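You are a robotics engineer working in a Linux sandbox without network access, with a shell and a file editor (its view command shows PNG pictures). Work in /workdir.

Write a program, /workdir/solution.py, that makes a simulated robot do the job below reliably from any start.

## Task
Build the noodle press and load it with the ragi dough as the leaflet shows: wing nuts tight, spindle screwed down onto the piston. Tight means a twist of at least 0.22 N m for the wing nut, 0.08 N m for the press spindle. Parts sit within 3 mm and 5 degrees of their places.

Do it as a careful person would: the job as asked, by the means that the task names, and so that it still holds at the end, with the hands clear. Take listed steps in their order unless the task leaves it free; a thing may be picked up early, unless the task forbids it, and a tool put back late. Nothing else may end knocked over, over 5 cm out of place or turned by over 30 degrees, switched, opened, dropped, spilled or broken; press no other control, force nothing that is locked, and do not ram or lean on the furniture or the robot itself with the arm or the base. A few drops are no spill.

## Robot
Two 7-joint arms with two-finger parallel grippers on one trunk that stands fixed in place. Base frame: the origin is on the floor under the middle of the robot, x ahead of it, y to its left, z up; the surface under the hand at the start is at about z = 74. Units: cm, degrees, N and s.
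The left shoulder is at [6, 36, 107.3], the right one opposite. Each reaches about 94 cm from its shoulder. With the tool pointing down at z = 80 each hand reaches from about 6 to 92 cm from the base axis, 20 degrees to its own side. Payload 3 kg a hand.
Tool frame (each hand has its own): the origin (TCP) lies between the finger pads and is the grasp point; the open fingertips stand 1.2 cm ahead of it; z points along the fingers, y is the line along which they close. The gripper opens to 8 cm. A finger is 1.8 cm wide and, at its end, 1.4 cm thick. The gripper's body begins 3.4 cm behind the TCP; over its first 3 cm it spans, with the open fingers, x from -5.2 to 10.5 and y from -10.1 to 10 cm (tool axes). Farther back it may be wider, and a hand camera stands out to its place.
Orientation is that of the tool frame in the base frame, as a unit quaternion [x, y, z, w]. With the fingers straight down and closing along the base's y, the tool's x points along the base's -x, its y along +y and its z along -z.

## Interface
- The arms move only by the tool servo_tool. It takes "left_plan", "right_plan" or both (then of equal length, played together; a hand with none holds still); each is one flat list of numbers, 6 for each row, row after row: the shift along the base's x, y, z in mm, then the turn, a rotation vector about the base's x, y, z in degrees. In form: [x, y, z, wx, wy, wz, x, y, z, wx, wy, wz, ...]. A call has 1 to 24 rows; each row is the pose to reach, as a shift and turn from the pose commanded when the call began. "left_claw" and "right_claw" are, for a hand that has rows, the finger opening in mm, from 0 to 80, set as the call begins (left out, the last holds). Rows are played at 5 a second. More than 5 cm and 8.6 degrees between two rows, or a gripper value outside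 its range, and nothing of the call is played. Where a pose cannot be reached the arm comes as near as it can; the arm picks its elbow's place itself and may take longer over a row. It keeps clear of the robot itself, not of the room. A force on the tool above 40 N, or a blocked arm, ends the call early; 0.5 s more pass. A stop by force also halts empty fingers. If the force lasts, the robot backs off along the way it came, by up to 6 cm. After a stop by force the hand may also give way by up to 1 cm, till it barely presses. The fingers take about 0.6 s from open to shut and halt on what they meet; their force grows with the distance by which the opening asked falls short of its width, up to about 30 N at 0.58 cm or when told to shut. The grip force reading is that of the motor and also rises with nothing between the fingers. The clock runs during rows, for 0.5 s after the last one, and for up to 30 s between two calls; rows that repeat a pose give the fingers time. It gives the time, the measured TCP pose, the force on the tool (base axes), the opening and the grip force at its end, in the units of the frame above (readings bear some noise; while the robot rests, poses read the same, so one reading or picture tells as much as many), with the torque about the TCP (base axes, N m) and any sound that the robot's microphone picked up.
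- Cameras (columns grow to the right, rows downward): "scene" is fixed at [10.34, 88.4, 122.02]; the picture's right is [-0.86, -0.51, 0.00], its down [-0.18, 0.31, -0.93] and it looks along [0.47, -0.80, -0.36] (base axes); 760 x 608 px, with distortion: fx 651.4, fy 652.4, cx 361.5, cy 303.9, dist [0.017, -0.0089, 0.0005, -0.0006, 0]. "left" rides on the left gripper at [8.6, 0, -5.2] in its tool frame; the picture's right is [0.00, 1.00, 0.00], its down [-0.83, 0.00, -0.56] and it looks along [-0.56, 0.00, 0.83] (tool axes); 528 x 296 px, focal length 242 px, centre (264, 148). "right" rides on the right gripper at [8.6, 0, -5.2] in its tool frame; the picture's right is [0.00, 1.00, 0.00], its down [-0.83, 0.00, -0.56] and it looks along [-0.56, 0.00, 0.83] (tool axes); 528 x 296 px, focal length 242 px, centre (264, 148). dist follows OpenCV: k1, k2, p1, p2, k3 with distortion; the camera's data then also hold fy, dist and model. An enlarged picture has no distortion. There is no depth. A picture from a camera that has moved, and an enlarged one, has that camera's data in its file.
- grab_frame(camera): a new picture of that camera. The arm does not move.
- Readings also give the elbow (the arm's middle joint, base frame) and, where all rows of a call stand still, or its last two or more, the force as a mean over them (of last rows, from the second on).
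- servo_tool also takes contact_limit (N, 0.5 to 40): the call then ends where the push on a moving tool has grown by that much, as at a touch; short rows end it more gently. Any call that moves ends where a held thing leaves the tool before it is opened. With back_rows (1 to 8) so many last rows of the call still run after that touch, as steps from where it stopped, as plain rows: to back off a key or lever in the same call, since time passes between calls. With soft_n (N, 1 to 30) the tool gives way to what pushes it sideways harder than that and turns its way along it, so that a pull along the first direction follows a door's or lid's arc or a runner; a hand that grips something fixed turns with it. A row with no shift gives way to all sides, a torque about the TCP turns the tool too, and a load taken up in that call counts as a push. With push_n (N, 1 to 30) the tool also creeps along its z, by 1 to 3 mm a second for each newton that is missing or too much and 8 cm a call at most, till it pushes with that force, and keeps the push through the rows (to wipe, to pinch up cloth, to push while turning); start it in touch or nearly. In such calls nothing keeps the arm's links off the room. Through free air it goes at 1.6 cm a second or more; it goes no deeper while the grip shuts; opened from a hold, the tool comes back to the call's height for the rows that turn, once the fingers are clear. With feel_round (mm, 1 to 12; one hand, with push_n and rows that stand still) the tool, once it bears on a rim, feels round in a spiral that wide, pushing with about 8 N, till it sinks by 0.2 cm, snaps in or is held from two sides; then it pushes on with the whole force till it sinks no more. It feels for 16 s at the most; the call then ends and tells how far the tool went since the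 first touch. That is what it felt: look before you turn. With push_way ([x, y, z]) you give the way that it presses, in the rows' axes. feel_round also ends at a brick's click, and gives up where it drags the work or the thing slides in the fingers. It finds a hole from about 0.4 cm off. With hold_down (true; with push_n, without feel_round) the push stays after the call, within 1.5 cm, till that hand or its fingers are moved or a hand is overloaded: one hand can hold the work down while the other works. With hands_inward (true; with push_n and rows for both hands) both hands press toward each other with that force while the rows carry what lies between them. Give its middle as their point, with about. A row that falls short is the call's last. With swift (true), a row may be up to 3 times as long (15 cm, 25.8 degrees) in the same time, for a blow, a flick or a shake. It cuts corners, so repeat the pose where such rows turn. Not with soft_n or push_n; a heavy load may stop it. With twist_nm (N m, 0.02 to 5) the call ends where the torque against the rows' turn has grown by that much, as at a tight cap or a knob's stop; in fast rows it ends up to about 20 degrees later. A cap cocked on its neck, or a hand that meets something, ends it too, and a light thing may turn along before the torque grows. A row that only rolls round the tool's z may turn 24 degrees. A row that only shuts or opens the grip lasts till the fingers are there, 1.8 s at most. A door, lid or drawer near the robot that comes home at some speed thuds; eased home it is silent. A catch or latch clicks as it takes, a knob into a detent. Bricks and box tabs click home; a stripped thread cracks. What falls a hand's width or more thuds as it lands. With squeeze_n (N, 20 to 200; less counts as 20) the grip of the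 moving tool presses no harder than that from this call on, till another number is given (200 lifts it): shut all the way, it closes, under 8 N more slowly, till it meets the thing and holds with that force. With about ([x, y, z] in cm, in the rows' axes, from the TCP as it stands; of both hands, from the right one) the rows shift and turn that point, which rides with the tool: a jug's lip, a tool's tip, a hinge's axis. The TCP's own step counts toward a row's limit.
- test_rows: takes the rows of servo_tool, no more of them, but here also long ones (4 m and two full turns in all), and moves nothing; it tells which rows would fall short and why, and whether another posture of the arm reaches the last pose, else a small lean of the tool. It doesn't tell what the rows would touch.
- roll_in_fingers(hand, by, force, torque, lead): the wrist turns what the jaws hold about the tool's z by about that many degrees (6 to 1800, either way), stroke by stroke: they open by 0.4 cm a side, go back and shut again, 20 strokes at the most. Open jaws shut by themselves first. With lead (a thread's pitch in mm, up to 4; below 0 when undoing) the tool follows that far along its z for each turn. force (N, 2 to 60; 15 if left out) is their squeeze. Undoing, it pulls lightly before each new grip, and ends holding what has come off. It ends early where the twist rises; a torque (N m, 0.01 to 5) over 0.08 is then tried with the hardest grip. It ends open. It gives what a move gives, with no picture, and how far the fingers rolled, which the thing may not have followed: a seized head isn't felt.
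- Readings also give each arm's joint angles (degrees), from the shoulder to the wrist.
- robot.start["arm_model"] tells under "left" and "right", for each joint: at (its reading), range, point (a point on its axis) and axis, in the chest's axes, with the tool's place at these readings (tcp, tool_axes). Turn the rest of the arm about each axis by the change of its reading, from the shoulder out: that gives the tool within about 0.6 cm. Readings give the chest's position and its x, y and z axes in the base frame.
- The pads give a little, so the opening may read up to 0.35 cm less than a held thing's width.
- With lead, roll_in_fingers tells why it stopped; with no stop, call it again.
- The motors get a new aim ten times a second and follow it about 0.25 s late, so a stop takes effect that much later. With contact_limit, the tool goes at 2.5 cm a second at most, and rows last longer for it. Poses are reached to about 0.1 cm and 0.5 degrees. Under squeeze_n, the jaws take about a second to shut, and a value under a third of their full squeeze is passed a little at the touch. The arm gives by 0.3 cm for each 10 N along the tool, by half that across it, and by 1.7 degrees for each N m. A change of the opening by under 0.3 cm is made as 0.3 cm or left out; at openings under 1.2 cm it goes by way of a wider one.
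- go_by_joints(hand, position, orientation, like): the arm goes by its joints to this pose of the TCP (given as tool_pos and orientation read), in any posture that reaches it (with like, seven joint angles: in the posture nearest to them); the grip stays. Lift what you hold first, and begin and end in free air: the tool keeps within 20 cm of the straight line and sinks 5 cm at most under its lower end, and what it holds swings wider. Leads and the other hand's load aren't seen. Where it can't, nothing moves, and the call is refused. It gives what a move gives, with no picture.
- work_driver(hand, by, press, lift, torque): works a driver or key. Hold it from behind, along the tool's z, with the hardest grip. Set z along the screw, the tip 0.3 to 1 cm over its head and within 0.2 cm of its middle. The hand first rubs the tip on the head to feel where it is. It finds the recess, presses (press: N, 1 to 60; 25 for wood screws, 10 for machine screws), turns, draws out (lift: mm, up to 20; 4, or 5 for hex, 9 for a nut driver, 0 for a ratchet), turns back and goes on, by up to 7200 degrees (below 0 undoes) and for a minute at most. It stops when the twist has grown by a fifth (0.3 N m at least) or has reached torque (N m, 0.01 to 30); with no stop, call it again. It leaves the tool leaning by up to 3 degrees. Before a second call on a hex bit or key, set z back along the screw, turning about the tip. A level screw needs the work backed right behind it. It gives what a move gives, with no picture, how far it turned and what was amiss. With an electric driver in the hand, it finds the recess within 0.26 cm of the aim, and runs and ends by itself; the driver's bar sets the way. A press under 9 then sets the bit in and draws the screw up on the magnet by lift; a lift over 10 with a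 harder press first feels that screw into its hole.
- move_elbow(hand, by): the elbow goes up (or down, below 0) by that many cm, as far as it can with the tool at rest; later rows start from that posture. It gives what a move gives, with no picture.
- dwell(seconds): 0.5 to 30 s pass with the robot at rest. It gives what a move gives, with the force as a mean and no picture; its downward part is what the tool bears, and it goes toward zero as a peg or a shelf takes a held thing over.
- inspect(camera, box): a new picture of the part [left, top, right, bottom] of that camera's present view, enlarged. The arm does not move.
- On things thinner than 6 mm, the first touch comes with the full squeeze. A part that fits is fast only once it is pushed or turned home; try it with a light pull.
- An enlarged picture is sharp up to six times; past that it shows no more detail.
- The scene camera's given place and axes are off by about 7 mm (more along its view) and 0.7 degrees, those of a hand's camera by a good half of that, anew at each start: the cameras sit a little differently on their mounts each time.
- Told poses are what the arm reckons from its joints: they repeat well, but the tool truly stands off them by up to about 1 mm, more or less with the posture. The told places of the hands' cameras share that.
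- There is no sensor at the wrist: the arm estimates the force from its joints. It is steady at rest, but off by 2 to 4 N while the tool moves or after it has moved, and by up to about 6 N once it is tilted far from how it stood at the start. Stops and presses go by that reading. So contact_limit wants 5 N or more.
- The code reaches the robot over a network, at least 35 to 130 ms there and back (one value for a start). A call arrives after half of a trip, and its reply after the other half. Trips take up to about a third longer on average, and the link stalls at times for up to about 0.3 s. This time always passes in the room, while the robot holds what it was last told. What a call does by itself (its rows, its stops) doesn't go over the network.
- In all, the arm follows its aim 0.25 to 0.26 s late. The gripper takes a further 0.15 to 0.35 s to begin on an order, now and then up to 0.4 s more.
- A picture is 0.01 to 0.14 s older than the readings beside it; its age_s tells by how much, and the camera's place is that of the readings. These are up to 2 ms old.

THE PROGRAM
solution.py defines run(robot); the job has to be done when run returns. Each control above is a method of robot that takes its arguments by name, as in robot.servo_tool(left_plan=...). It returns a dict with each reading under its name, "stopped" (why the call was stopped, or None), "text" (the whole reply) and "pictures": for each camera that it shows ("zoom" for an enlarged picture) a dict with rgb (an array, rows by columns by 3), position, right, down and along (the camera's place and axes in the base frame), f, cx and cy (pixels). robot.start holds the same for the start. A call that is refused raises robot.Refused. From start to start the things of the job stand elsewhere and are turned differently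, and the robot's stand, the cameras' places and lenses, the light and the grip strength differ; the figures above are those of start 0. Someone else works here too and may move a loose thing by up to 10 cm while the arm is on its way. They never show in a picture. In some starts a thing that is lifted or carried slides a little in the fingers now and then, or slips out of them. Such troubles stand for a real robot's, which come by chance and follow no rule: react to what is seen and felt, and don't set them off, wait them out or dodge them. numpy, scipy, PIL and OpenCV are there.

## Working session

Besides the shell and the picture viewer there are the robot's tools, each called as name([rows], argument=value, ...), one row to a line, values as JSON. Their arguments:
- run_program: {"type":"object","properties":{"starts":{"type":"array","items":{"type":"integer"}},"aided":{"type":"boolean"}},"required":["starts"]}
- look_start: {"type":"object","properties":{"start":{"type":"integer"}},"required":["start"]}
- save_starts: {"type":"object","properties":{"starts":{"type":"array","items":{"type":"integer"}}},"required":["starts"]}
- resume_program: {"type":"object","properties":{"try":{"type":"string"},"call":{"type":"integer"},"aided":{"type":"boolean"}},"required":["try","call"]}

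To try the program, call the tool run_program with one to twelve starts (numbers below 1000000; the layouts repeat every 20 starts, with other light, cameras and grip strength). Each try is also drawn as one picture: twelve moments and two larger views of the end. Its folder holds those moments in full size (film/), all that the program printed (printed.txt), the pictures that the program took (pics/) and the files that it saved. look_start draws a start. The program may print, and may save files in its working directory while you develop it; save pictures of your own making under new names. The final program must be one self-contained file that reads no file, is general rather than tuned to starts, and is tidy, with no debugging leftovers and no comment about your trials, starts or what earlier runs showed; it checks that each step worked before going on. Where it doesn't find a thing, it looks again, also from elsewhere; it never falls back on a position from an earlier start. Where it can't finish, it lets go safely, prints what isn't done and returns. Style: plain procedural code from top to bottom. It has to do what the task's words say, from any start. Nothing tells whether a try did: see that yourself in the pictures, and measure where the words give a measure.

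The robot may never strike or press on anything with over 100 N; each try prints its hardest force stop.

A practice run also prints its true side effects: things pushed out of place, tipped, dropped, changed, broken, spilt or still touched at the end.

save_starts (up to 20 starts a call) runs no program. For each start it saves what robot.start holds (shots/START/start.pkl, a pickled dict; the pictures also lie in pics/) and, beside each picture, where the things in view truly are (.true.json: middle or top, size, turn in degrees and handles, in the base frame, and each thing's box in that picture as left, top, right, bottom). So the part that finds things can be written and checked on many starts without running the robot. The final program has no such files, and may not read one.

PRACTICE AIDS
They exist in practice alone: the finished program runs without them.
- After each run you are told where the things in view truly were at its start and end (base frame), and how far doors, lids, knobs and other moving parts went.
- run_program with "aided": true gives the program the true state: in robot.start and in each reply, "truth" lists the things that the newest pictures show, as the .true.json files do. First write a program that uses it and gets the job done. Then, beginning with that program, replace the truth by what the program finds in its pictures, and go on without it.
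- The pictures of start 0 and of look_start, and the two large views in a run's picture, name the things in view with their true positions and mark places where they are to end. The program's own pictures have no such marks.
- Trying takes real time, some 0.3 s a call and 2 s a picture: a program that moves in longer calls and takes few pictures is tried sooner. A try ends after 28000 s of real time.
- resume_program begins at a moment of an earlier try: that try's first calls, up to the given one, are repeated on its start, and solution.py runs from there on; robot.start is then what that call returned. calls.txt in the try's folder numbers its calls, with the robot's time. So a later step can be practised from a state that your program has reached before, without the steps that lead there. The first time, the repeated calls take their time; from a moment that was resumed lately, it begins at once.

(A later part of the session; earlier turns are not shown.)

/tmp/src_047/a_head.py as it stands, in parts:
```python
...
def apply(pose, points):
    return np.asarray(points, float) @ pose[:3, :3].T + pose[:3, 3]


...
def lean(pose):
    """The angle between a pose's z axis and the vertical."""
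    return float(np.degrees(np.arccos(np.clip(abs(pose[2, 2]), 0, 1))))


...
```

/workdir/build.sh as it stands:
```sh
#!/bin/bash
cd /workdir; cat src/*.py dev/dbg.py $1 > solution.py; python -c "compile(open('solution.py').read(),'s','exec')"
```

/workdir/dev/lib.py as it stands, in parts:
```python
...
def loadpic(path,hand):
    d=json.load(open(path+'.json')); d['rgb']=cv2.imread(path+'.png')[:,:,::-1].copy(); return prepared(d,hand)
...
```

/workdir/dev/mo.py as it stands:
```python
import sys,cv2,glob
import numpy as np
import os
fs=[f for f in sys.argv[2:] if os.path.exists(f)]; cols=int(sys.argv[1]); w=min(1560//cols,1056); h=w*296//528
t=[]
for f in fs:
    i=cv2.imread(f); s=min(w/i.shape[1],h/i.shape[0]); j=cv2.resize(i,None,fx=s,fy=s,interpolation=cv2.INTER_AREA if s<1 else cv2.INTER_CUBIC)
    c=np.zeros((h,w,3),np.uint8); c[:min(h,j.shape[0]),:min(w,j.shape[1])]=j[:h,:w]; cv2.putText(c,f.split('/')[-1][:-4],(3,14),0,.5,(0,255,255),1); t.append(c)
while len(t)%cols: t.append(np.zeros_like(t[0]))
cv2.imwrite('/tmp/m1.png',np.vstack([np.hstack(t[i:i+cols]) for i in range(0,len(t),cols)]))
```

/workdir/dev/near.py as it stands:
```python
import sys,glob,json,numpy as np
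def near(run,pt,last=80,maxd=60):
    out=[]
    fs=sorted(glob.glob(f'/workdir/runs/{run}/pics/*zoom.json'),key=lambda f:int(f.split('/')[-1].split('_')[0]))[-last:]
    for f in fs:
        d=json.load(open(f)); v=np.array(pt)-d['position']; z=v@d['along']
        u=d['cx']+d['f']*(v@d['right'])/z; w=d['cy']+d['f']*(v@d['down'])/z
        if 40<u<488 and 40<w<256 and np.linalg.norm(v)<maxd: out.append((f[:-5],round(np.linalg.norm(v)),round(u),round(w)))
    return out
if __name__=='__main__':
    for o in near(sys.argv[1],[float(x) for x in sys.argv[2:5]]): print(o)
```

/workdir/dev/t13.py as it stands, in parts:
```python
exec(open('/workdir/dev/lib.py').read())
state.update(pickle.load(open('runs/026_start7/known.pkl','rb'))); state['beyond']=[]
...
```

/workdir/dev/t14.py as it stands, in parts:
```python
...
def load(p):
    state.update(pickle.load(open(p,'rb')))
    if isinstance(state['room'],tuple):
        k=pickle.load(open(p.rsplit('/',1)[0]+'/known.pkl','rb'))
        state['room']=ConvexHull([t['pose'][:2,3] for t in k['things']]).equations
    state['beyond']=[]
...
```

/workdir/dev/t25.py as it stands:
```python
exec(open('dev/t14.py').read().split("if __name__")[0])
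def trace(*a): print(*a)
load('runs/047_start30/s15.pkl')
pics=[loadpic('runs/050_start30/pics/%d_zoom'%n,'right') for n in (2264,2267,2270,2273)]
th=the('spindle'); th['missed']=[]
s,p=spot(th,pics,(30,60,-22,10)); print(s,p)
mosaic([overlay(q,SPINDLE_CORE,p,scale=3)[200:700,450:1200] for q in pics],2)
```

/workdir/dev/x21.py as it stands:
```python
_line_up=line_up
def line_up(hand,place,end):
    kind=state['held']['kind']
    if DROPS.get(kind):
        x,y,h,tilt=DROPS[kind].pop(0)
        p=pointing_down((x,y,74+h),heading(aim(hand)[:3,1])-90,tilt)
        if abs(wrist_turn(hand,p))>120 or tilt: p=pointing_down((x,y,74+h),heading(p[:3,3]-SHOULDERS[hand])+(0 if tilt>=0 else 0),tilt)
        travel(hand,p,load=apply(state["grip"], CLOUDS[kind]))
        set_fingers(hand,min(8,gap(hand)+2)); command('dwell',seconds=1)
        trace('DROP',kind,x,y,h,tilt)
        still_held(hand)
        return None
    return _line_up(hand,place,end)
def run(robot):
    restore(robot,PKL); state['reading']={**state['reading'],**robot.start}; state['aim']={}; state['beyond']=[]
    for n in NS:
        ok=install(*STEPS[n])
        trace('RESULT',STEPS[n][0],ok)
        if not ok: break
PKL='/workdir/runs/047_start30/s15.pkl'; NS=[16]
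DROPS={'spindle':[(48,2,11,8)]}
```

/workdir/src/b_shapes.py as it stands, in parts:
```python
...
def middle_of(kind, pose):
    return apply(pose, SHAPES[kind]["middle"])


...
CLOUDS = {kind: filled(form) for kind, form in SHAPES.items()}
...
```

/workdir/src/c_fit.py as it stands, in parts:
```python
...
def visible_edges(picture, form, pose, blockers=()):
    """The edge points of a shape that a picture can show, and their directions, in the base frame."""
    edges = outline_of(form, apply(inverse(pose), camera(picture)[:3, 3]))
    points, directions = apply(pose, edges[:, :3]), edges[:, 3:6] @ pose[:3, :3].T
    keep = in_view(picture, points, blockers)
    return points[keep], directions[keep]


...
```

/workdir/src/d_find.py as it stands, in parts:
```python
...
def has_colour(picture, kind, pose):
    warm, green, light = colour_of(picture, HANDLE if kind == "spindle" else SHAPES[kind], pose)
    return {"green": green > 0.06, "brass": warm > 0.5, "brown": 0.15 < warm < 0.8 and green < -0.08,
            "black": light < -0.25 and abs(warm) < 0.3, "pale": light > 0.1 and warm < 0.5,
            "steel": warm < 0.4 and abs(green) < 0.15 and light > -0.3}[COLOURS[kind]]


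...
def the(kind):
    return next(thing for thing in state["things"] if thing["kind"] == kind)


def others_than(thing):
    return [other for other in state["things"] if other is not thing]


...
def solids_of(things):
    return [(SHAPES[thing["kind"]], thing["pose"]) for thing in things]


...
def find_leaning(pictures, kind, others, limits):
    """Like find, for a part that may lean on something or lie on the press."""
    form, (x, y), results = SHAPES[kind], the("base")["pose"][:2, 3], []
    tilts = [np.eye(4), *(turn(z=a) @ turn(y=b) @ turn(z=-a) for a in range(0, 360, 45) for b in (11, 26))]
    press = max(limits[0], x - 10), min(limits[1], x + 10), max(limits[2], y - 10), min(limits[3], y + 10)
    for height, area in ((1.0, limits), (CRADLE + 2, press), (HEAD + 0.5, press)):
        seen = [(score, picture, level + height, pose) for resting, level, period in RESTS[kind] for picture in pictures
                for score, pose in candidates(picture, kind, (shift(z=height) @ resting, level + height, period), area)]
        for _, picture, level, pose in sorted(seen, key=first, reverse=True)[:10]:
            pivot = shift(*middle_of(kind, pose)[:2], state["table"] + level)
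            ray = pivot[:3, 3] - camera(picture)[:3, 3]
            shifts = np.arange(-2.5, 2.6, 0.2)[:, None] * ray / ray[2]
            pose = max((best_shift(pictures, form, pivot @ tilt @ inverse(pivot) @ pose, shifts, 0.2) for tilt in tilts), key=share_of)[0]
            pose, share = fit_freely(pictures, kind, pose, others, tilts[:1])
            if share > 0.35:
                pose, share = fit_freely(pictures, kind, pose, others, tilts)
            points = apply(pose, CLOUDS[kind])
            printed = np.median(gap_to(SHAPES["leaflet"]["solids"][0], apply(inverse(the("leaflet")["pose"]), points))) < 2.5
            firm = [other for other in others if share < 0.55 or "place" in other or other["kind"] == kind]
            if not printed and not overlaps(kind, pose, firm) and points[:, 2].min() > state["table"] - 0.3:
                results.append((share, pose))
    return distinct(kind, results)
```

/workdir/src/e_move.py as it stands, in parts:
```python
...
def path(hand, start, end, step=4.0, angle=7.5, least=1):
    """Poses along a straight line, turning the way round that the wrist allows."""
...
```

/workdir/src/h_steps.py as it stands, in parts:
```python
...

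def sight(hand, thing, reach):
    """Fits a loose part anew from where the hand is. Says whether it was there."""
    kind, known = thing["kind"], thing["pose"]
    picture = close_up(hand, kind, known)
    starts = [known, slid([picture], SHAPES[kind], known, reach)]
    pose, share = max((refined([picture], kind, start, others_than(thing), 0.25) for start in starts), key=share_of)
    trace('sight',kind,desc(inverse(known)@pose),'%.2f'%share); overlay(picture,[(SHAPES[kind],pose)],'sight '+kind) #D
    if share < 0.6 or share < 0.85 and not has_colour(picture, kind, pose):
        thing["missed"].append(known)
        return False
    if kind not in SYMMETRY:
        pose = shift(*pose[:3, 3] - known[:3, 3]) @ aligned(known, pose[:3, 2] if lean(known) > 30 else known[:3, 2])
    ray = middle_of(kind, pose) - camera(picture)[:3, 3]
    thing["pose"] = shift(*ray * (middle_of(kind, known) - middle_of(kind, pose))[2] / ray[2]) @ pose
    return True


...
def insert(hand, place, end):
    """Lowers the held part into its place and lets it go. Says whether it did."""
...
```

View /tmp/m1.png

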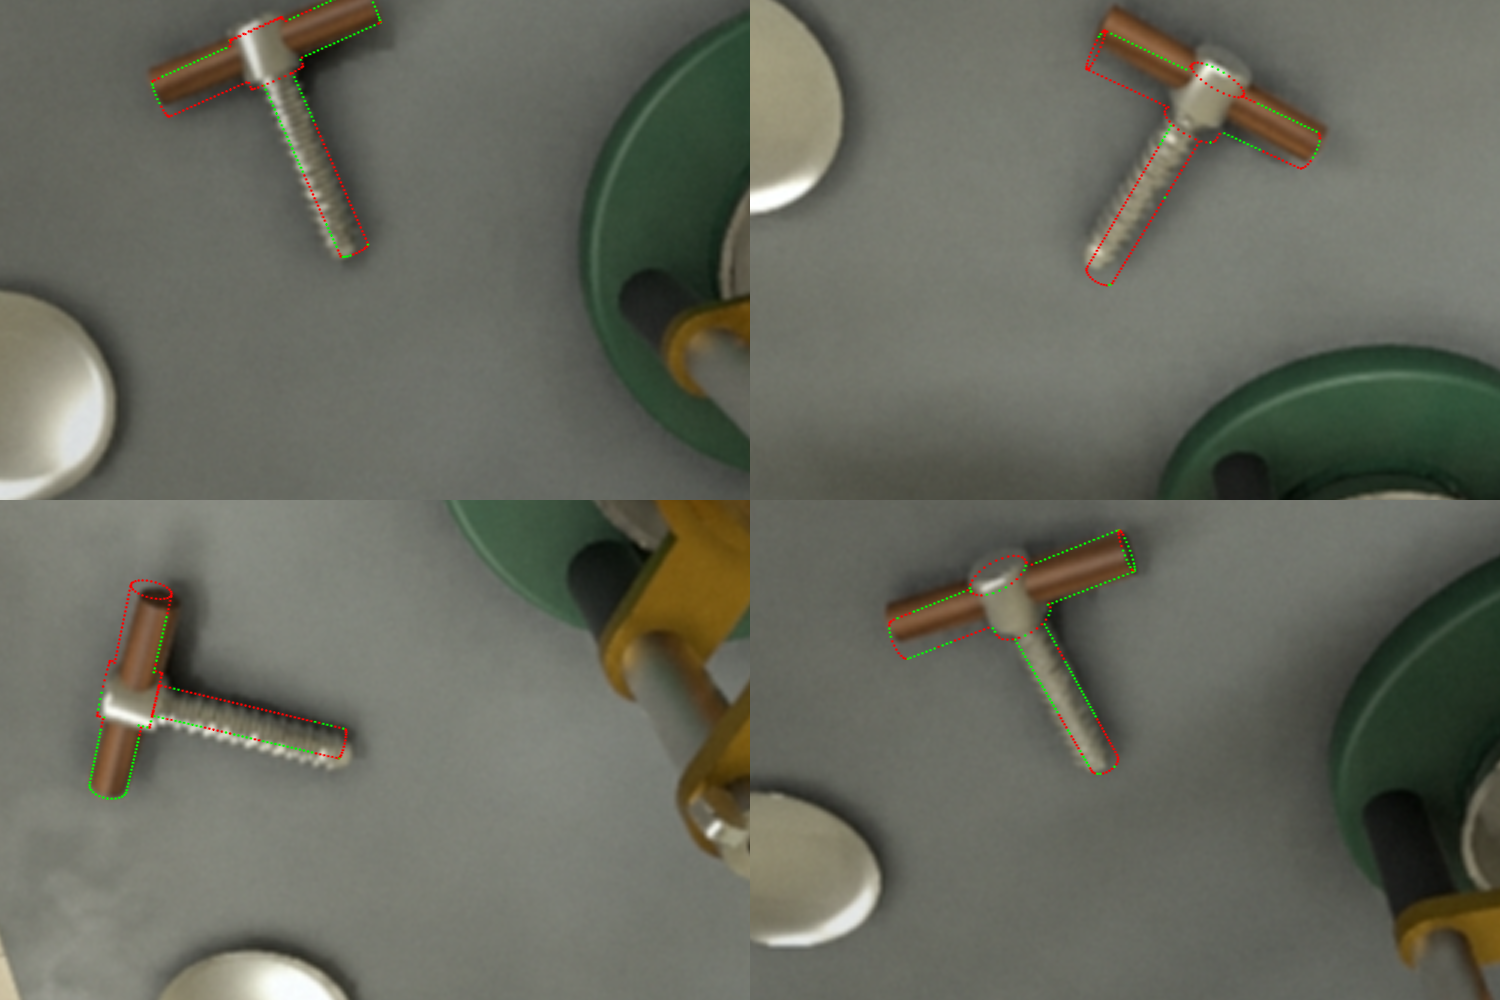

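```bash
cd /workdir && sed -i "s/%n,'right') for n in (2264/%n,'left') for n in (2264/" dev/t25.py && python dev/t25.py
```

```text
spot find spindle [44.961 -5.647 74.992] lean 87 0.78
spot find spindle [38.957 -3.045 74.958] lean 87 0.35
spot find spindle [42.281 -3.535 79.087] lean 0 0.11
0.7763280521901211 [[-0.416  0.01  -0.909 48.78 ]
 [-0.905 -0.102  0.413 -7.382]
 [-0.089  0.995  0.052 74.775]
 [ 0.     0.     0.     1.   ]]
```

View /tmp/m1.png

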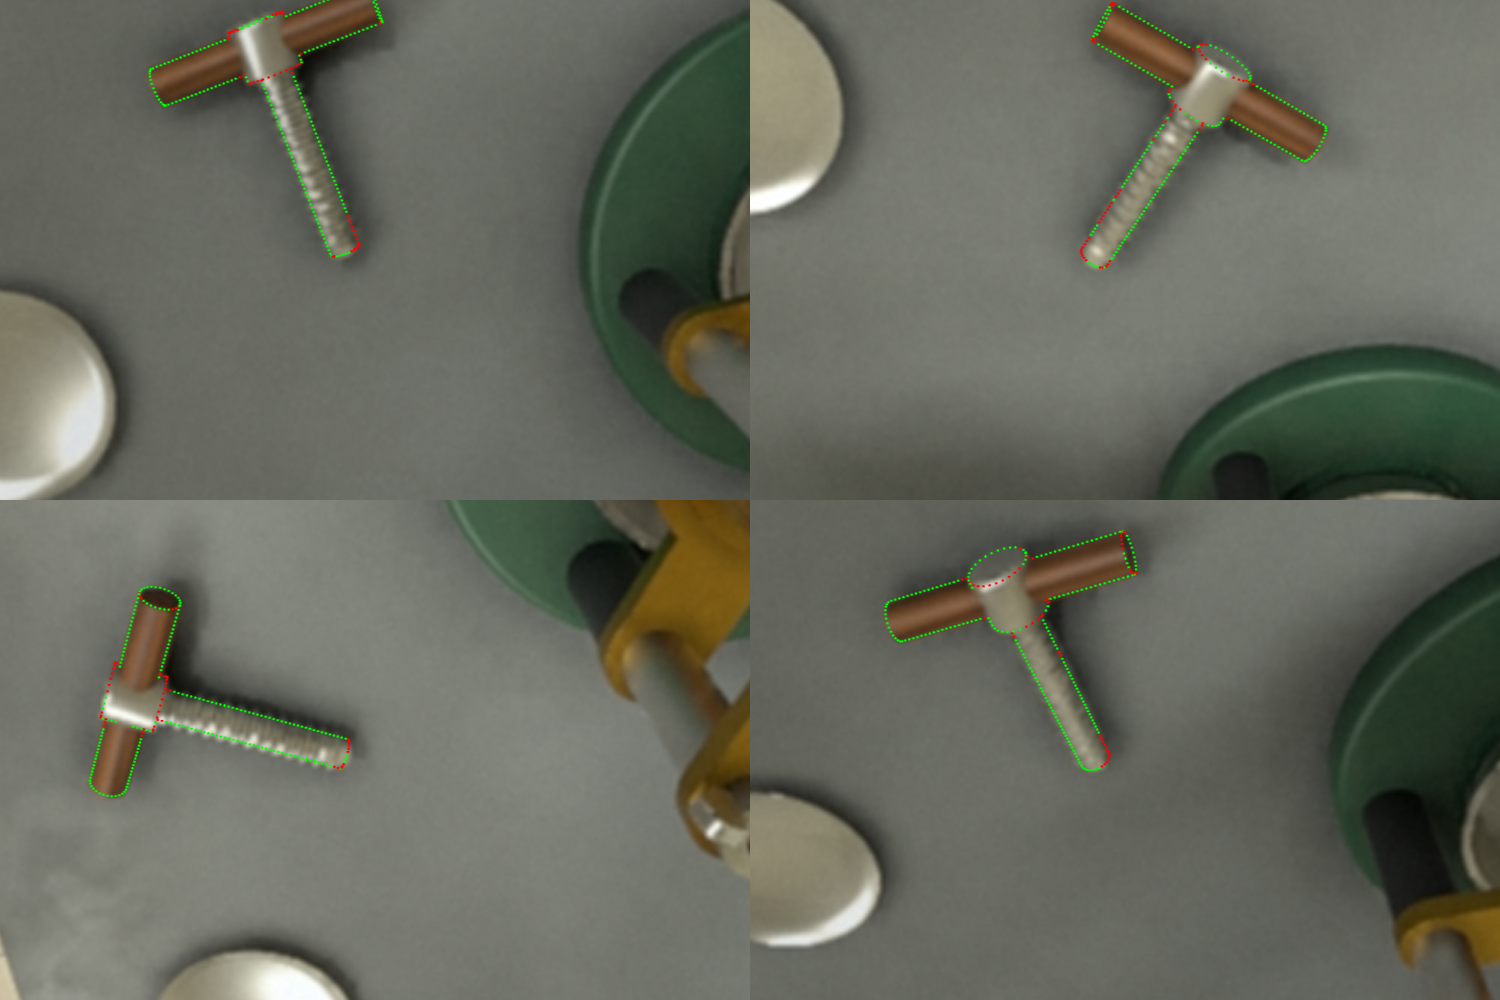

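```bash
cd /workdir && ./build.sh dev/x21.py
```

```text
(no output)
```

resume_program(try="047_start30", call=938, aided=true)

```text
start 30: the program ran to its end; ended at 1865 s after 328 calls; force stops 0; side effects: none; picture: runs/051_start30/film.png
truly, at the start (base frame, cm): press base middle [61.1, 4.9, 82.0], turned -90.0 degrees; steel noodle dish middle [42.3, 16.1, 75.2], turned 77.0 degrees; barrel cradle middle [65.2, 24.0, 75.8], turned -98.0 degrees; head plate middle [65.6, 43.1, 75.0], turned -21.0 degrees; press barrel middle [64.7, -21.0, 77.0], turned 64.0 degrees; noodle die middle [47.4, -5.0, 74.6], turned 99.0 degrees; ragi dough middle [44.0, -20.4, 75.9], turned -93.0 degrees; brass piston middle [53.2, -16.7, 75.6], turned -126.0 degrees; black press leg middle [70.1, -12.7, 76.7], turned 179.0 degrees; steel press sleeve middle [73.4, 6.5, 77.1], turned 31.0 degrees; black press leg middle [55.7, -10.6, 76.7], turned 175.0 degrees; steel press sleeve middle [64.4, -13.9, 77.1], turned 137.0 degrees; black press leg middle [45.7, 2.2, 76.7], turned -86.0 degrees; steel press sleeve middle [51.8, -28.4, 77.1], turned 138.0 degrees; wing nut middle [78.9, -26.8, 74.9], turned -58.0 degrees; wing nut middle [58.1, -33.8, 74.9], turned 60.0 degrees
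truly, at the end (base frame, cm): press base middle [61.1, 4.9, 82.0], turned -90.0 degrees; steel noodle dish middle [61.1, 4.8, 77.0], turned 106.0 degrees; barrel cradle middle [62.8, 4.9, 81.7], turned -90.0 degrees; head plate middle [62.8, 4.9, 89.3], turned -90.0 degrees; press barrel middle [61.0, 4.8, 83.9], turned 80.0 degrees; brass piston middle [61.0, 4.8, 86.1], turned -113.0 degrees; black press leg middle [57.7, 10.8, 78.5], turned -162.0 degrees; steel press sleeve middle [57.7, -1.0, 85.2], turned 29.0 degrees; black press leg middle [57.7, -1.0, 78.5], turned 175.0 degrees; steel press sleeve middle [57.8, 10.7, 85.2], turned 163.0 degrees; black press leg middle [67.9, 4.8, 78.5], turned -66.0 degrees; steel press sleeve middle [68.0, 4.9, 85.2], turned 164.0 degrees; wing nut middle [57.7, 10.8, 90.1], turned -35.0 degrees; wing nut middle [67.9, 4.8, 90.1], turned 159.0 degrees; wing nut middle [57.7, -1.0, 90.2], turned -38.0 degrees; press spindle middle [42.0, -0.9, 74.9], turned 119.0 degrees
```

```bash
cd /workdir && cut -c1-170 runs/051_start30/trace.txt | grep -v "^\[[0-9 ]*\] \(way\|spot\)" | head -70 | tail -62
```

```text
[947 1389] sight spindle  -0.08  -0.10  -0.03 rv [ 0.    0.   -0.35] 0.86
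[949 1392] sight spindle  -0.06   0.03  -0.07 rv [ 0.   -0.01 -0.02] 0.87
[951 1396] gripped p [48.45 32.77 82.93] rv [ -0.47   0.12 -49.9 ] F [-0.4, 1.3, 2.9] Tz 0.03 gap 1.89 29.9
[952 1396] held spindle   0.00   0.00   0.03 rv [ 0.66 -0.46 -0.46] 0.65 gap 1.89 TRUE err [0.05 0.11 0.21] in tool [-0.    0.09  3.93] tilt 0/0.7
[954 1397] held spindle   0.01   0.02  -0.03 rv [-0.53  0.49  0.41] 0.82 gap 1.89 TRUE err [0.   0.06 0.22] in tool [-0.01  0.1   3.92] tilt 0/0.1
[958 1406] DROP spindle 48 2 11 8
[972 1423] LOOKED spindle True near [47.6   2.35 75.02] est [47.71  4.01 74.86] 85 [([47.7, 4.1, 74.9], 87)]
[972 1423] relay spindle left cost 1.40 lean 90 tool 0>5 width 1.4 [48.79  3.79 75.35] [41.   -1.54 75.51]
[977 1444] sight spindle   0.07  -0.02   0.02 rv [-0.59 -0.27 -0.54] 0.76
[979 1447] sight spindle  -0.01   0.00  -0.04 rv [-0.13 -0.11 -3.28] 0.82
[981 1450] gripped p [48.75  3.89 75.45] rv [ -4.25  -0.69 -12.17] F [-0.2, 0.7, 2.1] Tz -0.07 gap 1.3 29.7
[982 1450] held spindle   0.00   0.01  -0.01 rv [-1.24  1.61 -0.4 ] 0.92 gap 1.3 TRUE err [ 0.02  0.05 -0.  ] in tool [1.08 0.02 0.53] tilt 87/86.2
[984 1452] held spindle   0.01   0.03   0.02 rv [ 0.04 -0.06 -0.2 ] 0.82 gap 1.3 TRUE err [-0.    0.12  0.03] in tool [1.07 0.12 0.58] tilt 87/86.3
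[988 1459] held spindle   0.01  -0.03   0.00 rv [-0.28 -0.82  0.37] 0.66 gap 1.3 TRUE err [-0.02 -0.05  0.01] in tool [ 1.05 -0.06  0.58] tilt 93/89.1
[990 1463] STOP stopped in row 7 (left hand): the force on the tool changed by as much as was asked; the commanded p
[990 1463] put 0.02 p [41.02 -1.55 75.53] rv [   6.57    2.66 -151.35] F [-1.0, 0.5, 2.4] Tz -0.04 gap 1.31 29.8
[992 1466] relay spindle left cost -0.51 lean 0 tool 46>46 width 1.4 [40.84 -1.62 75.67] [48.38 33.18 80.3 ]
[999 1475] sight spindle  -0.05   0.02  -0.07 rv [-0.16  0.82 -1.87] 0.57
[1173 1727] LOOKED spindle True near [45.69  1.   75.41] est [62.16  9.07 87.1 ] 30 [([42.0, -0.9, 74.9], 87)]
[1173 1727] relay spindle left cost -0.03 lean 0 tool 30>0 width 2.0 [60.69 10.14 90.26] [48.36 32.77 82.65]
[1180 1748] sight spindle  -0.11  -0.05  -0.29 rv [-1.83  1.45 -4.03] 0.28
[1266 1865] LOOKED spindle True near [63.85  7.83 83.46] est [62.99  8.41 85.43] 17 [([42.0, -0.9, 74.9], 87)]
[1266 1865] RESULT spindle False
```

```bash
cd /workdir && cut -c1-170 runs/051_start30/trace.txt | grep "spot" | sed -n 4,32p; python dev/mo.py 2 runs/051_start30/o0988* runs/051_start30/o0999*;  python dev/near.py 051_start30 42 -0.9 75 | head -30 | tr '\n' ' ' | sed 's#/workdir/runs/051_start30/pics/##g'
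```

```text
[972 1423] spot find_leaning spindle [47.71  4.01 74.86] lean 85 0.64
[972 1423] spot find_leaning spindle [61.38  8.68 84.85] lean 17 0.48
[972 1423] spot find_leaning spindle [60.99 13.23 89.09] lean 87 0.31
[1011 1492] spot find spindle [41.9  -0.99 75.04] lean 88 0.62
[1011 1492] spot find_leaning spindle [41.91 -0.99 75.2 ] lean 90 0.49
[1011 1492] spot find_leaning spindle [61.85  8.41 87.58] lean 35 0.53
[1011 1492] spot find_leaning spindle [60.51  1.48 81.34] lean 60 0.23
[1071 1568] spot find spindle [41.89 -0.98 74.98] lean 88 0.66
[1071 1568] spot find spindle [76.56  1.71 74.84] lean 88 0.46
[1071 1568] spot find spindle [38.66 -2.32 78.87] lean 0 0.23
[1085 1594] spot find spindle [41.89 -0.99 75.08] lean 88 0.61
[1085 1594] spot find_leaning spindle [41.89 -0.98 75.42] lean 86 0.48
[1085 1594] spot find_leaning spindle [56.11  8.76 92.7 ] lean 0 0.30
[1085 1594] spot find_leaning spindle [52.87 14.52 93.32] lean 1 0.30
[1099 1625] spot find spindle [61.3  16.44 79.  ] lean 0 0.12
[1099 1625] spot find spindle [71.2   4.31 78.92] lean 0 0.11
[1099 1625] spot find spindle [58.42 -5.23 78.67] lean 0 0.08
[1099 1625] spot find_leaning spindle [74.78  3.2  78.07] lean 28 0.26
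[1099 1625] spot find_leaning spindle [58.11  7.51 86.35] lean 11 0.25
[1099 1625] spot find_leaning spindle [61.56  1.21 83.05] lean 86 0.25
[1159 1701] spot find spindle [41.92 -0.99 74.89] lean 87 0.79
[1159 1701] spot find spindle [76.43  7.57 74.85] lean 88 0.43
[1159 1701] spot find spindle [38.82 -4.7  78.53] lean 0 0.15
[1173 1727] spot find spindle [41.9  -0.98 75.09] lean 88 0.60
[1173 1727] spot find spindle [36.32  1.87 78.96] lean 0 0.14
[1173 1727] spot find_leaning spindle [62.16  9.07 87.1 ] lean 30 0.63
[1173 1727] spot find_leaning spindle [52.9  14.55 93.34] lean 1 0.33
[1173 1727] spot find_leaning spindle [56.14  8.59 92.04] lean 4 0.25
[1192 1764] spot find spindle [77.06  5.72 74.65] lean 88 0.39
('1036_zoom', 36, 201, 136) ('1041_zoom', 14, 97, 44) ('1043_zoom', 11, 90, 84) ('1047_zoom', 9, 46, 115) ('1049_zoom', 11, 109, 80) ('1053_zoom', 12, 264, 178) ('1064_zoom', 18, 255, 167) ('1067_zoom', 37, 224, 137) ('1070_zoom', 35, 247, 120) ('1073_zoom', 38, 226, 168) ('1076_zoom', 37, 223, 144) ('1083_zoom', 48, 255, 253) ('1086_zoom', 46, 254, 83) ('1142_zoom', 37, 224, 138) ('1145_zoom', 35, 248, 121) ('1148_zoom', 39, 227, 169) ('1151_zoom', 37, 224, 144) ('1163_zoom', 43, 79, 169) ('1173_zoom', 49, 152, 253) ('1176_zoom', 48, 129, 82) ('1193_zoom', 49, 424, 83) ('1196_zoom', 50, 396, 253) ('1232_zoom', 37, 225, 137) ('1235_zoom', 35, 248, 121) ('1238_zoom', 39, 227, 169) ('1241_zoom', 37, 223, 143) ('1257_zoom', 45, 52, 177) ('1268_zoom', 48, 256, 253) ('1271_zoom', 46, 254, 83) ('1326_zoom', 37, 224, 138) 
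```

View /tmp/m1.png

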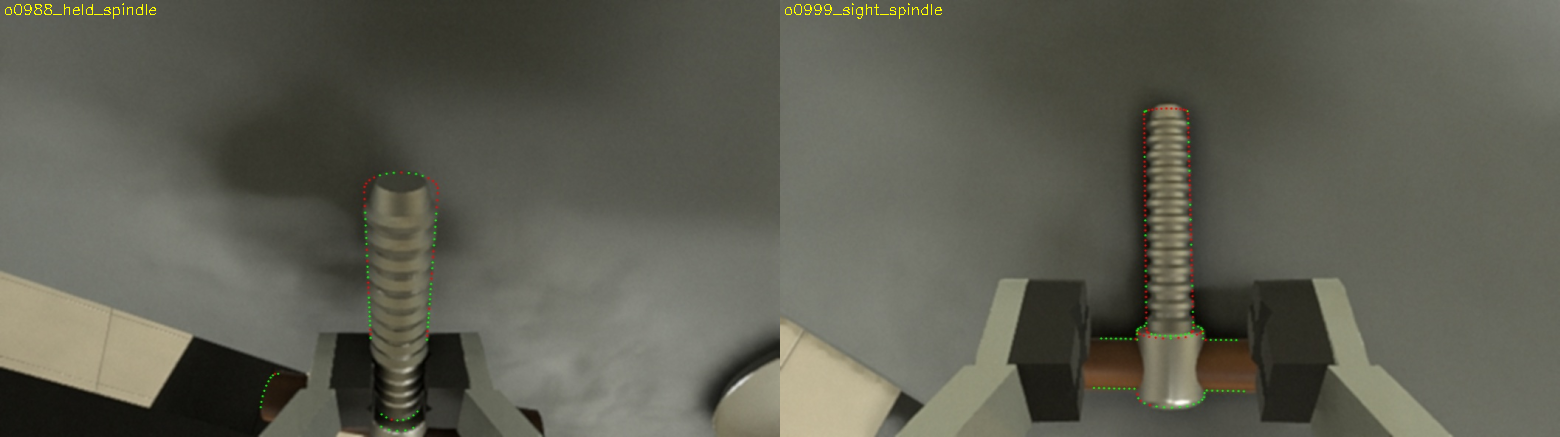

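```bash
cd /workdir && python - <<'E'
import sys; sys.path.insert(0,'/workdir/dev'); from sub import *
sub('g_grip.py' if 'def sight(' in open('/workdir/src/g_grip.py').read() else 'h_steps.py','''    if share < 0.6 or share < 0.85 and not has_colour(picture, kind, pose):
''','''    ragged = kind == "spindle" and lean(known) > 45
    if share < (0.42 if ragged else 0.6) or share < 0.85 and not has_colour(picture, kind, pose):
''')
sub('d_find.py','''            points = apply(pose, CLOUDS[kind])
''','''            shown, whole = (sum(len(visible_edges(view, form, pose, blockers)[0]) for view in pictures)
                            for blockers in (solids_of(others), ()))
            share *= min(1.0, 1.4 * shown / (whole + 1))
            points = apply(pose, CLOUDS[kind])
''')
E
cat > dev/t25.py <<'E'
exec(open('dev/t14.py').read().split("if __name__")[0])
def trace(*a): print(*a)
load('runs/047_start30/s15.pkl')
for ns in ((1067,1070,1073,1076),(1232,1235,1238,1241)):
  pics=[loadpic('runs/051_start30/pics/%d_zoom'%n,'left') for n in ns]
  th=the('spindle'); th['missed']=[]
  for s,p in find_leaning(pics,'spindle',others_than(th),(30,75,-22,22))[:4]: print('%.2f'%s,middle_of('spindle',p))
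  print()
E
python dev/t25.py; ./build.sh dev/x21.py
```

```text
0.59 [41.923 -1.022 75.158]
0.28 [56.532  8.76  92.258]
0.27 [56.636  8.836 87.547]
0.26 [58.966  9.154 86.276]

0.29 [55.645 12.279 91.044]
0.29 [53.932  8.323 90.139]
0.24 [57.407  3.405 85.554]
0.23 [56.966  8.896 88.097]
```

resume_program(try="047_start30", call=938, aided=true)

```text
start 30: the program ran to its end; ended at 1820 s after 272 calls; force stops 0; side effects: none; picture: runs/052_start30/film.png
truly, at the start (base frame, cm): press base middle [61.1, 4.9, 82.0], turned -90.0 degrees; steel noodle dish middle [42.3, 16.1, 75.2], turned 77.0 degrees; barrel cradle middle [65.2, 24.0, 75.8], turned -98.0 degrees; head plate middle [65.6, 43.1, 75.0], turned -21.0 degrees; press barrel middle [64.7, -21.0, 77.0], turned 64.0 degrees; noodle die middle [47.4, -5.0, 74.6], turned 99.0 degrees; ragi dough middle [44.0, -20.4, 75.9], turned -93.0 degrees; brass piston middle [53.2, -16.7, 75.6], turned -126.0 degrees; black press leg middle [70.1, -12.7, 76.7], turned 179.0 degrees; steel press sleeve middle [73.4, 6.5, 77.1], turned 31.0 degrees; black press leg middle [55.7, -10.6, 76.7], turned 175.0 degrees; steel press sleeve middle [64.4, -13.9, 77.1], turned 137.0 degrees; black press leg middle [45.7, 2.2, 76.7], turned -86.0 degrees; steel press sleeve middle [51.8, -28.4, 77.1], turned 138.0 degrees; wing nut middle [78.9, -26.8, 74.9], turned -58.0 degrees; wing nut middle [58.1, -33.8, 74.9], turned 60.0 degrees
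truly, at the end (base frame, cm): press base middle [61.1, 4.9, 82.0], turned -90.0 degrees; steel noodle dish middle [61.1, 4.8, 77.0], turned 106.0 degrees; barrel cradle middle [62.8, 4.9, 81.7], turned -90.0 degrees; head plate middle [62.8, 4.9, 89.3], turned -90.0 degrees; press barrel middle [61.0, 4.9, 83.9], turned 80.0 degrees; brass piston middle [61.0, 4.8, 86.1], turned -113.0 degrees; black press leg middle [57.7, 10.8, 78.5], turned -162.0 degrees; steel press sleeve middle [57.7, -1.0, 85.2], turned 29.0 degrees; black press leg middle [57.7, -1.0, 78.5], turned 175.0 degrees; steel press sleeve middle [57.7, 10.7, 85.2], turned 163.0 degrees; black press leg middle [67.9, 4.8, 78.5], turned -67.0 degrees; steel press sleeve middle [68.0, 4.9, 85.2], turned 164.0 degrees; wing nut middle [57.7, 10.8, 90.1], turned -35.0 degrees; wing nut middle [67.9, 4.8, 90.1], turned 159.0 degrees; wing nut middle [57.7, -1.0, 90.2], turned -38.0 degrees; press spindle middle [61.1, 4.9, 92.1], turned -135.0 degrees
```

```bash
cd /workdir && cut -c1-170 runs/052_start30/trace.txt | grep -v "^\[[0-9 ]*\] \(way\|spot\)" | tail -n +6 | head -75
```

```text
[958 1406] DROP spindle 48 2 11 8
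[972 1423] LOOKED spindle True near [47.58  2.33 75.02] est [47.78  3.97 75.03] 88 [([47.8, 4.0, 74.9], 87)]
[972 1423] relay spindle left cost 1.40 lean 90 tool 0>2 width 1.4 [48.86  3.75 75.37] [41.03 -1.53 75.28]
[977 1429] sight spindle  -0.08   0.00   0.06 rv [-0.24  0.3   0.59] 0.80
[979 1432] sight spindle   0.02  -0.06  -0.17 rv [-0.64 -0.18 -0.01] 0.84
[981 1435] gripped p [48.65  3.78 75.43] rv [  0.34  -0.92 -11.25] F [-1.7, 1.0, 1.9] Tz -0.03 gap 1.31 29.7
[982 1435] held spindle  -0.01   0.03   0.07 rv [ 1.64  0.44 -0.37] 0.91 gap 1.31 TRUE err [-0.12  0.08  0.08] in tool [0.88 0.05 0.52] tilt 87/87.4
[984 1437] held spindle  -0.01   0.02   0.01 rv [ 0.18 -0.21  0.15] 0.74 gap 1.31 TRUE err [-0.04  0.05  0.13] in tool [0.96 0.04 0.57] tilt 87/87.1
[988 1444] held spindle   0.01   0.00   0.02 rv [-0.87 -0.52  0.26] 0.61 gap 1.31 TRUE err [-0.14 -0.1   0.04] in tool [ 0.86 -0.1   0.52] tilt 90/89.5
[990 1448] STOP stopped in row 5 (left hand): the force on the tool changed by as much as was asked; the commanded p
[991 1450] STOP stopped in row 5 (left hand): the force on the tool changed by as much as was asked; the commanded p
[991 1450] put 0.18 p [41.01 -1.45 75.48] rv [   3.27    2.18 -150.89] F [-2.4, 0.8, 2.3] Tz -0.05 gap 1.31 30.3
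[993 1452] relay spindle left cost -0.53 lean 0 tool 37>53 width 1.4 [40.78 -1.57 75.68] [48.14 33.41 80.28]
[1000 1461] sight spindle  -0.22  -0.02   0.17 rv [-0.06  1.92  3.35] 0.54
[1002 1463] sight spindle   0.05  -0.05   0.06 rv [ 0.05 -0.46 -0.53] 0.56
[1004 1467] gripped p [40.53 -1.59 75.67] rv [  48.38    9.49 -142.01] F [-3.4, 0.7, 2.1] Tz -0.09 gap 1.32 29.4
[1005 1467] held spindle  -0.00  -0.04  -0.15 rv [-0.8  -0.32  1.37] 0.55 gap 1.32 TRUE err [ 0.03 -0.17  0.3 ] in tool [ 0.6  -0.18  1.4 ] tilt 88/89.9
[1007 1468] held spindle  -0.00   0.02  -0.03 rv [-0.38 -0.44  0.35] 0.44 gap 1.32 TRUE err [ 0.01 -0.07  0.33] in tool [ 0.57 -0.04  1.41] tilt 88/89.5
[1011 1476] held spindle   0.01  -0.05  -0.09 rv [ 1.12  2.37 -0.89] 0.73 gap 1.32 TRUE err [ 0.23 -0.04  0.34] in tool [ 0.84 -0.09  1.32] tilt 2/1.4
[1012 1476] block  48.56  32.71  74.13 rv [-0. -0.  0.] 0.9585492227979274
[1014 1479] STOP stopped in row 4 (left hand): the force on the tool changed by as much as was asked; the commanded p
[1015 1480] STOP stopped in row 4 (left hand): the force on the tool changed by as much as was asked; the commanded p
[1015 1480] stuck 0.28 p [48.27 33.26 83.76] rv [-32.96 -49.31 -65.28] F [-1.0, 4.1, 2.1] Tz 0.04 gap 1.32 29.6
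[1016 1484] wiggle 0.06 -0.02 p [48.29 33.24 83.74] rv [-32.95 -49.42 -65.26] F [-0.9, 6.1, 7.3] Tz -0.06 gap 1.31 29.5
[1017 1487] wiggle 0.12 -0.03 p [48.28 33.2  83.73] rv [-33.21 -49.69 -65.16] F [0.3, 3.3, 7.0] Tz -0.02 gap 1.31 30.0
[1018 1491] wiggle 0.20 -0.31 p [48.3  33.15 83.45] rv [-33.21 -49.31 -65.15] F [-0.7, 3.2, -0.6] Tz -0.11 gap 1.31 29.9
[1020 1494] down 0.06 p [48.27 33.16 80.39] rv [-33.33 -49.3  -65.14] F [-0.2, 2.8, 2.7] Tz -0.01 gap 1.31 30.0
[1025 1501] elbow [-43.3, -7.1, 49.0, 150.9, 8.9, 33.9, 14.4] [11.3, 32.5, 139.32] [ 11.61  35.56 139.51]
[1027 1502] sight spindle  -0.17  -0.19   0.08 rv [-0.   -0.02 -2.46] 0.73
[1029 1505] sight spindle  -0.17   0.08   0.25 rv [-0.01 -0.01  0.21] 0.79
[1031 1509] gripped p [48.46 32.63 82.62] rv [-0.11 -0.34 14.01] F [-1.3, 0.1, 2.5] Tz 0.02 gap 1.93 30.2
[1032 1509] held spindle   0.01   0.06  -0.10 rv [  1.89 -10.66   2.3 ] 0.56 gap 1.93 TRUE err [0.73 0.16 0.18] in tool [ 0.09 -0.    3.62] tilt 3/11.0
[1034 1510] held spindle  -0.00  -0.01  -0.06 rv [ 0.62  2.61 -0.46] 0.68 gap 1.93 TRUE err [0.52 0.25 0.19] in tool [0.04 0.05 3.6 ] tilt 3/8.5
[1035 1516] elbow [-15.5, 29.0, 50.6, 99.9, -16.6, 65.7, 87.3] [26.91, 35.2, 132.39] [ 22.53  27.45 134.19]
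[1037 1516] held spindle   0.00  -0.04   0.04 rv [-0.51  4.71  0.66] 0.66 gap 1.93 TRUE err [0.2  0.17 0.15] in tool [ 0.   -0.05  3.63] tilt 6/4.4
[1039 1516] press  -0.15  -0.06   0.01 rv [ 0.   -0.   -0.02] 0.93
[1040 1518] err [-0.02  0.04  0.38] [-0.06 -0.2   0.1 ]
[1041 1520] STOP stopped in row 7 (left hand): the force on the tool changed by as much as was asked; the commanded p
[1042 1522] STOP stopped in row 6 (left hand): the force on the tool changed by as much as was asked; the commanded p
[1042 1522] touch 0.23 p [60.99  4.86 98.33] rv [ 0.59  3.66 48.04] F [-0.8, 1.4, 2.0] Tz -0.02 gap 1.91 30.4
[1044 1526] turned 0.27 p [60.95  4.85 98.37] rv [ -3.31   2.57 -71.9 ] F [-2.4, 2.1, 7.3] Tz -0.05 gap 1.91 30.3
[1045 1530] turned 0.27 p [60.98  4.94 98.37] rv [  4.9    1.52 167.87] F [-0.4, 1.7, 10.9] Tz -0.07 gap 1.91 29.9
[1046 1532] pull 0.39 p [60.96  4.9  98.76] rv [  5.41   1.52 167.97] F [-1.0, 1.5, -0.4] Tz -0.15 gap 1.91 30.2
[1048 1542] elbow [-13.2, 27.2, 48.7, 101.1, -19.6, 64.2, 90.1] [26.19, 34.39, 132.91] [ 21.94  27.26 134.48]
[1050 1543] held spindle   0.00  -0.05  -0.03 rv [-1.23  2.04  0.49] 0.70 gap 1.91 TRUE err [0.3  0.2  0.16] in tool [ 0.22 -0.01  3.62] tilt 5/2.1
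[1052 1543] press   0.02  -0.01   0.01 rv [ 0.   -0.   -0.01] 0.99
[1053 1545] err [-0.02  0.04  0.36] [ 0.15 -0.01  0.23]
[1054 1546] STOP stopped in row 7 (left hand): the force on the tool changed by as much as was asked; the commanded p
[1055 1548] STOP stopped in row 6 (left hand): the force on the tool changed by as much as was asked; the commanded p
[1055 1548] touch 0.25 p [60.97  4.9  98.32] rv [ 0.59  1.3  48.77] F [-0.7, 1.1, 1.5] Tz 0.05 gap 1.91 29.7
[1057 1553] turned 0.29 p [60.9   4.89 98.36] rv [ -1.22   0.98 -71.51] F [-1.8, 0.4, 7.5] Tz -0.04 gap 1.91 29.8
[1058 1556] turned 0.27 p [61.    4.87 98.34] rv [  2.03   0.51 168.4 ] F [0.6, 1.5, 10.3] Tz -0.03 gap 1.91 30.2
[1059 1559] pull 0.40 p [60.93  4.94 98.74] rv [  2.54   0.17 168.62] F [-1.9, 1.4, 1.3] Tz -0.14 gap 1.91 30.1
[1062 1570] elbow [-13.5, 25.7, 48.7, 103.1, -20.9, 61.8, 91.3] [25.6, 34.29, 133.42] [ 21.46  27.34 134.78]
[1064 1571] held spindle   0.00  -0.01   0.01 rv [-0.4  -0.72  0.38] 0.69 gap 1.91 TRUE err [0.3  0.23 0.17] in tool [0.18 0.04 3.64] tilt 1/1.0
[1066 1571] press  -0.01  -0.01   0.01 rv [ 0.   -0.    0.04] 1.00
[1067 1573] err [0.01 0.   0.44] [ 0.28 -0.36 -0.04]
[1068 1574] STOP stopped in row 6 (left hand): the force on the tool changed by as much as was asked; the commanded p
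[1069 1576] STOP stopped in row 6 (left hand): the force on the tool changed by as much as was asked; the commanded p
[1069 1576] touch 0.25 p [60.98  4.93 98.33] rv [-0.12  1.42 48.92] F [-1.4, 0.7, 2.4] Tz -0.01 gap 1.91 30.3
[1071 1580] turned 0.29 p [60.94  4.94 98.37] rv [ -2.08   0.73 -71.09] F [-1.8, 0.1, 7.0] Tz 0.01 gap 1.91 30.0
[1072 1584] turned 0.27 p [60.98  4.98 98.35] rv [  2.04   2.04 168.84] F [-1.1, 0.8, 11.1] Tz -0.1 gap 1.91 29.9
[1073 1587] pull 0.36 p [60.94  4.92 98.71] rv [  2.21   1.7  169.07] F [-0.8, 2.2, -0.8] Tz -0.2 gap 1.91 30.0
[1076 1598] elbow [-14.2, 25.9, 49.4, 103.3, -20.7, 61.5, 91.5] [25.59, 34.51, 133.39] [ 21.43  27.43 134.83]
[1078 1599] held spindle   0.00  -0.00   0.03 rv [ 0.14 -0.15  0.11] 0.70 gap 1.91 TRUE err [0.26 0.25 0.1 ] in tool [0.14 0.04 3.59] tilt 1/0.6
[1080 1599] press  -0.00  -0.01  -0.01 rv [ 0.   -0.    0.01] 1.00
[1081 1600] err [-0.01  0.06  0.39] [ 0.11 -0.16  0.1 ]
[1082 1602] STOP stopped in row 7 (left hand): the force on the tool changed by as much as was asked; the commanded p
[1083 1604] STOP stopped in row 6 (left hand): the force on the tool changed by as much as was asked; the commanded p
[1083 1604] touch 0.22 p [60.96  4.87 98.31] rv [-0.12  1.89 49.28] F [-1.6, 1.0, 3.0] Tz -0.04 gap 1.91 29.7
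[1085 1609] turned 0.25 p [60.95  4.93 98.34] rv [ -2.32   0.86 -71.09] F [-1.7, 1.1, 7.0] Tz -0.01 gap 1.91 29.9
[1086 1612] turned 0.25 p [60.98  4.96 98.34] rv [  2.21   1.87 169.18] F [0.5, -0.1, 10.4] Tz 0.0 gap 1.91 30.4
[1087 1615] pull 0.40 p [60.9   4.92 98.74] rv [  2.89   1.53 169.29] F [0.3, 2.3, 1.1] Tz -0.23 gap 1.91 30.0
[1090 1623] elbow [-81.9, 20.4, 81.3, 148.2, -37.8, 36.3, 20.5] [15.8, 46.89, 136.52] [ 15.27  35.28 138.65]
[1092 1624] held spindle   0.00   0.10  -0.11 rv [ 1.17  0.72 -0.65] 0.66 gap 1.91 TRUE err [0.28 0.13 0.31] in tool [ 0.21 -0.05  3.69] tilt 2/1.3
```

```bash
cd /workdir && cut -c1-170 runs/052_start30/trace.txt | grep -v "^\[[0-9 ]*\] \(way\|spot\|STOP\|elbow\)" | awk -F'[][ ]' '$2>1092' | grep -v stroke | head -50; python dev/mo.py 3 runs/052_start30/o1027* runs/052_start30/o1029* runs/052_start30/o1032* runs/052_start30/o1034* runs/052_start30/o1064* runs/052_start30/o1011*
```

```text
[1093 1624] block  48.59  32.49  74.15 rv [-0. -0.  0.] 0.9511111111111111
[1096 1627] stuck 0.37 p [48.64 32.61 86.  ] rv [  1.72   0.69 -11.14] F [-1.7, -0.4, 2.1] Tz -0.05 gap 1.91 29.9
[1097 1631] wiggle 0.06 -0.01 p [48.68 32.56 85.99] rv [  1.72   0.69 -11.02] F [-0.9, 1.1, 8.6] Tz -0.1 gap 1.91 30.6
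[1098 1634] wiggle 0.12 -0.02 p [48.69 32.52 85.98] rv [  1.72   0.69 -11.02] F [-1.9, 0.2, 9.1] Tz -0.13 gap 1.91 30.3
[1099 1638] wiggle 0.20 -0.06 p [48.73 32.51 85.94] rv [  1.61   0.57 -11.14] F [-0.5, -0.4, 6.4] Tz -0.1 gap 1.91 30.4
[1101 1640] stuck 0.33 p [48.6  32.58 85.96] rv [  1.72   0.92 -11.02] F [-1.5, -0.1, 3.3] Tz -0.12 gap 1.91 29.8
[1102 1644] wiggle 0.06 -0.01 p [48.62 32.56 85.95] rv [  1.72   0.8  -11.02] F [-0.7, -0.2, 2.5] Tz -0.11 gap 1.91 30.2
[1103 1647] wiggle 0.12 -0.09 p [48.62 32.57 85.87] rv [  1.72   0.8  -11.02] F [-0.2, 1.1, 1.2] Tz -0.08 gap 1.91 30.4
[1104 1651] wiggle 0.20 -0.09 p [48.59 32.6  85.87] rv [  1.72   0.8  -11.02] F [-0.8, -0.3, 1.0] Tz -0.17 gap 1.91 30.3
[1106 1655] down 0.29 p [48.56 32.59 82.77] rv [  1.72   0.69 -11.14] F [-1.9, 0.9, 4.8] Tz 0.01 gap 1.91 29.6
[1121 1677] look_for_press  -0.03   0.07   0.01 rv [-0.  -0.   0.8] 0.64
[1133 1696] LOOKED spindle True near [48.59 32.49 74.8 ] est [47.8  32.95 79.1 ] 0 [([47.8, 32.9, 79.0], 0)]
[1138 1702] sight spindle  -0.01   0.09   0.05 rv [-0.    0.01  0.7 ] 0.89
[1140 1705] sight spindle   0.04   0.03   0.09 rv [ 0.   -0.01 -0.2 ] 0.81
[1142 1709] gripped p [47.8  32.83 82.71] rv [ -0.23   0.23 -13.67] F [-0.3, 0.9, 2.1] Tz 0.01 gap 1.9 30.0
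[1143 1709] held spindle   0.00  -0.01  -0.08 rv [ 0.32 -0.27  0.94] 0.60 gap 1.9 TRUE err [0.06 0.12 0.19] in tool [0.   0.08 3.71] tilt 0/0.4
[1145 1710] held spindle   0.01   0.02   0.00 rv [-0.77  0.26 -0.74] 0.83 gap 1.9 TRUE err [0.01 0.03 0.23] in tool [-0.02  0.07  3.76] tilt 0/0.5
[1149 1717] held spindle   0.01  -0.04   0.02 rv [ 0.38 -0.53  0.05] 0.85 gap 1.9 TRUE err [-0.02  0.06  0.18] in tool [-0.08  0.04  3.72] tilt 1/0.7
[1151 1717] press  -0.04  -0.11  -0.05 rv [ 0. -0. -0.] 0.86
[1152 1719] err [0.04 0.05 0.44] [-0.2  -0.01 -0.02]
[1154 1722] touch -0.18 p [61.08  4.8  97.91] rv [-0.82  0.59 45.79] F [3.9, 2.5, 4.5] Tz -0.05 gap 1.9 30.4
[1156 1727] turned -0.32 p [61.09  4.87 97.77] rv [ -0.98   0.12 -74.47] F [5.1, 0.2, 3.3] Tz -0.01 gap 1.9 29.9
[1157 1730] turned -0.48 p [61.11  4.87 97.61] rv [ -0.5    1.   165.86] F [6.2, -1.4, 3.6] Tz -0.05 gap 1.9 30.3
[1158 1732] pull 0.00 p [61.11  4.87 97.61] rv [ -0.5    1.   165.86] F [8.6, -3.2, -5.8] Tz -0.04 gap 1.9 29.9
[1204 1813] tighten [0.0, 0.01, 0.01] wanted 0.27 yaw -77
[1208 1817] tighten [0.57, 0.55, 0.54] wanted 0.27 yaw -79
[1210 1820] RESULT spindle True
```

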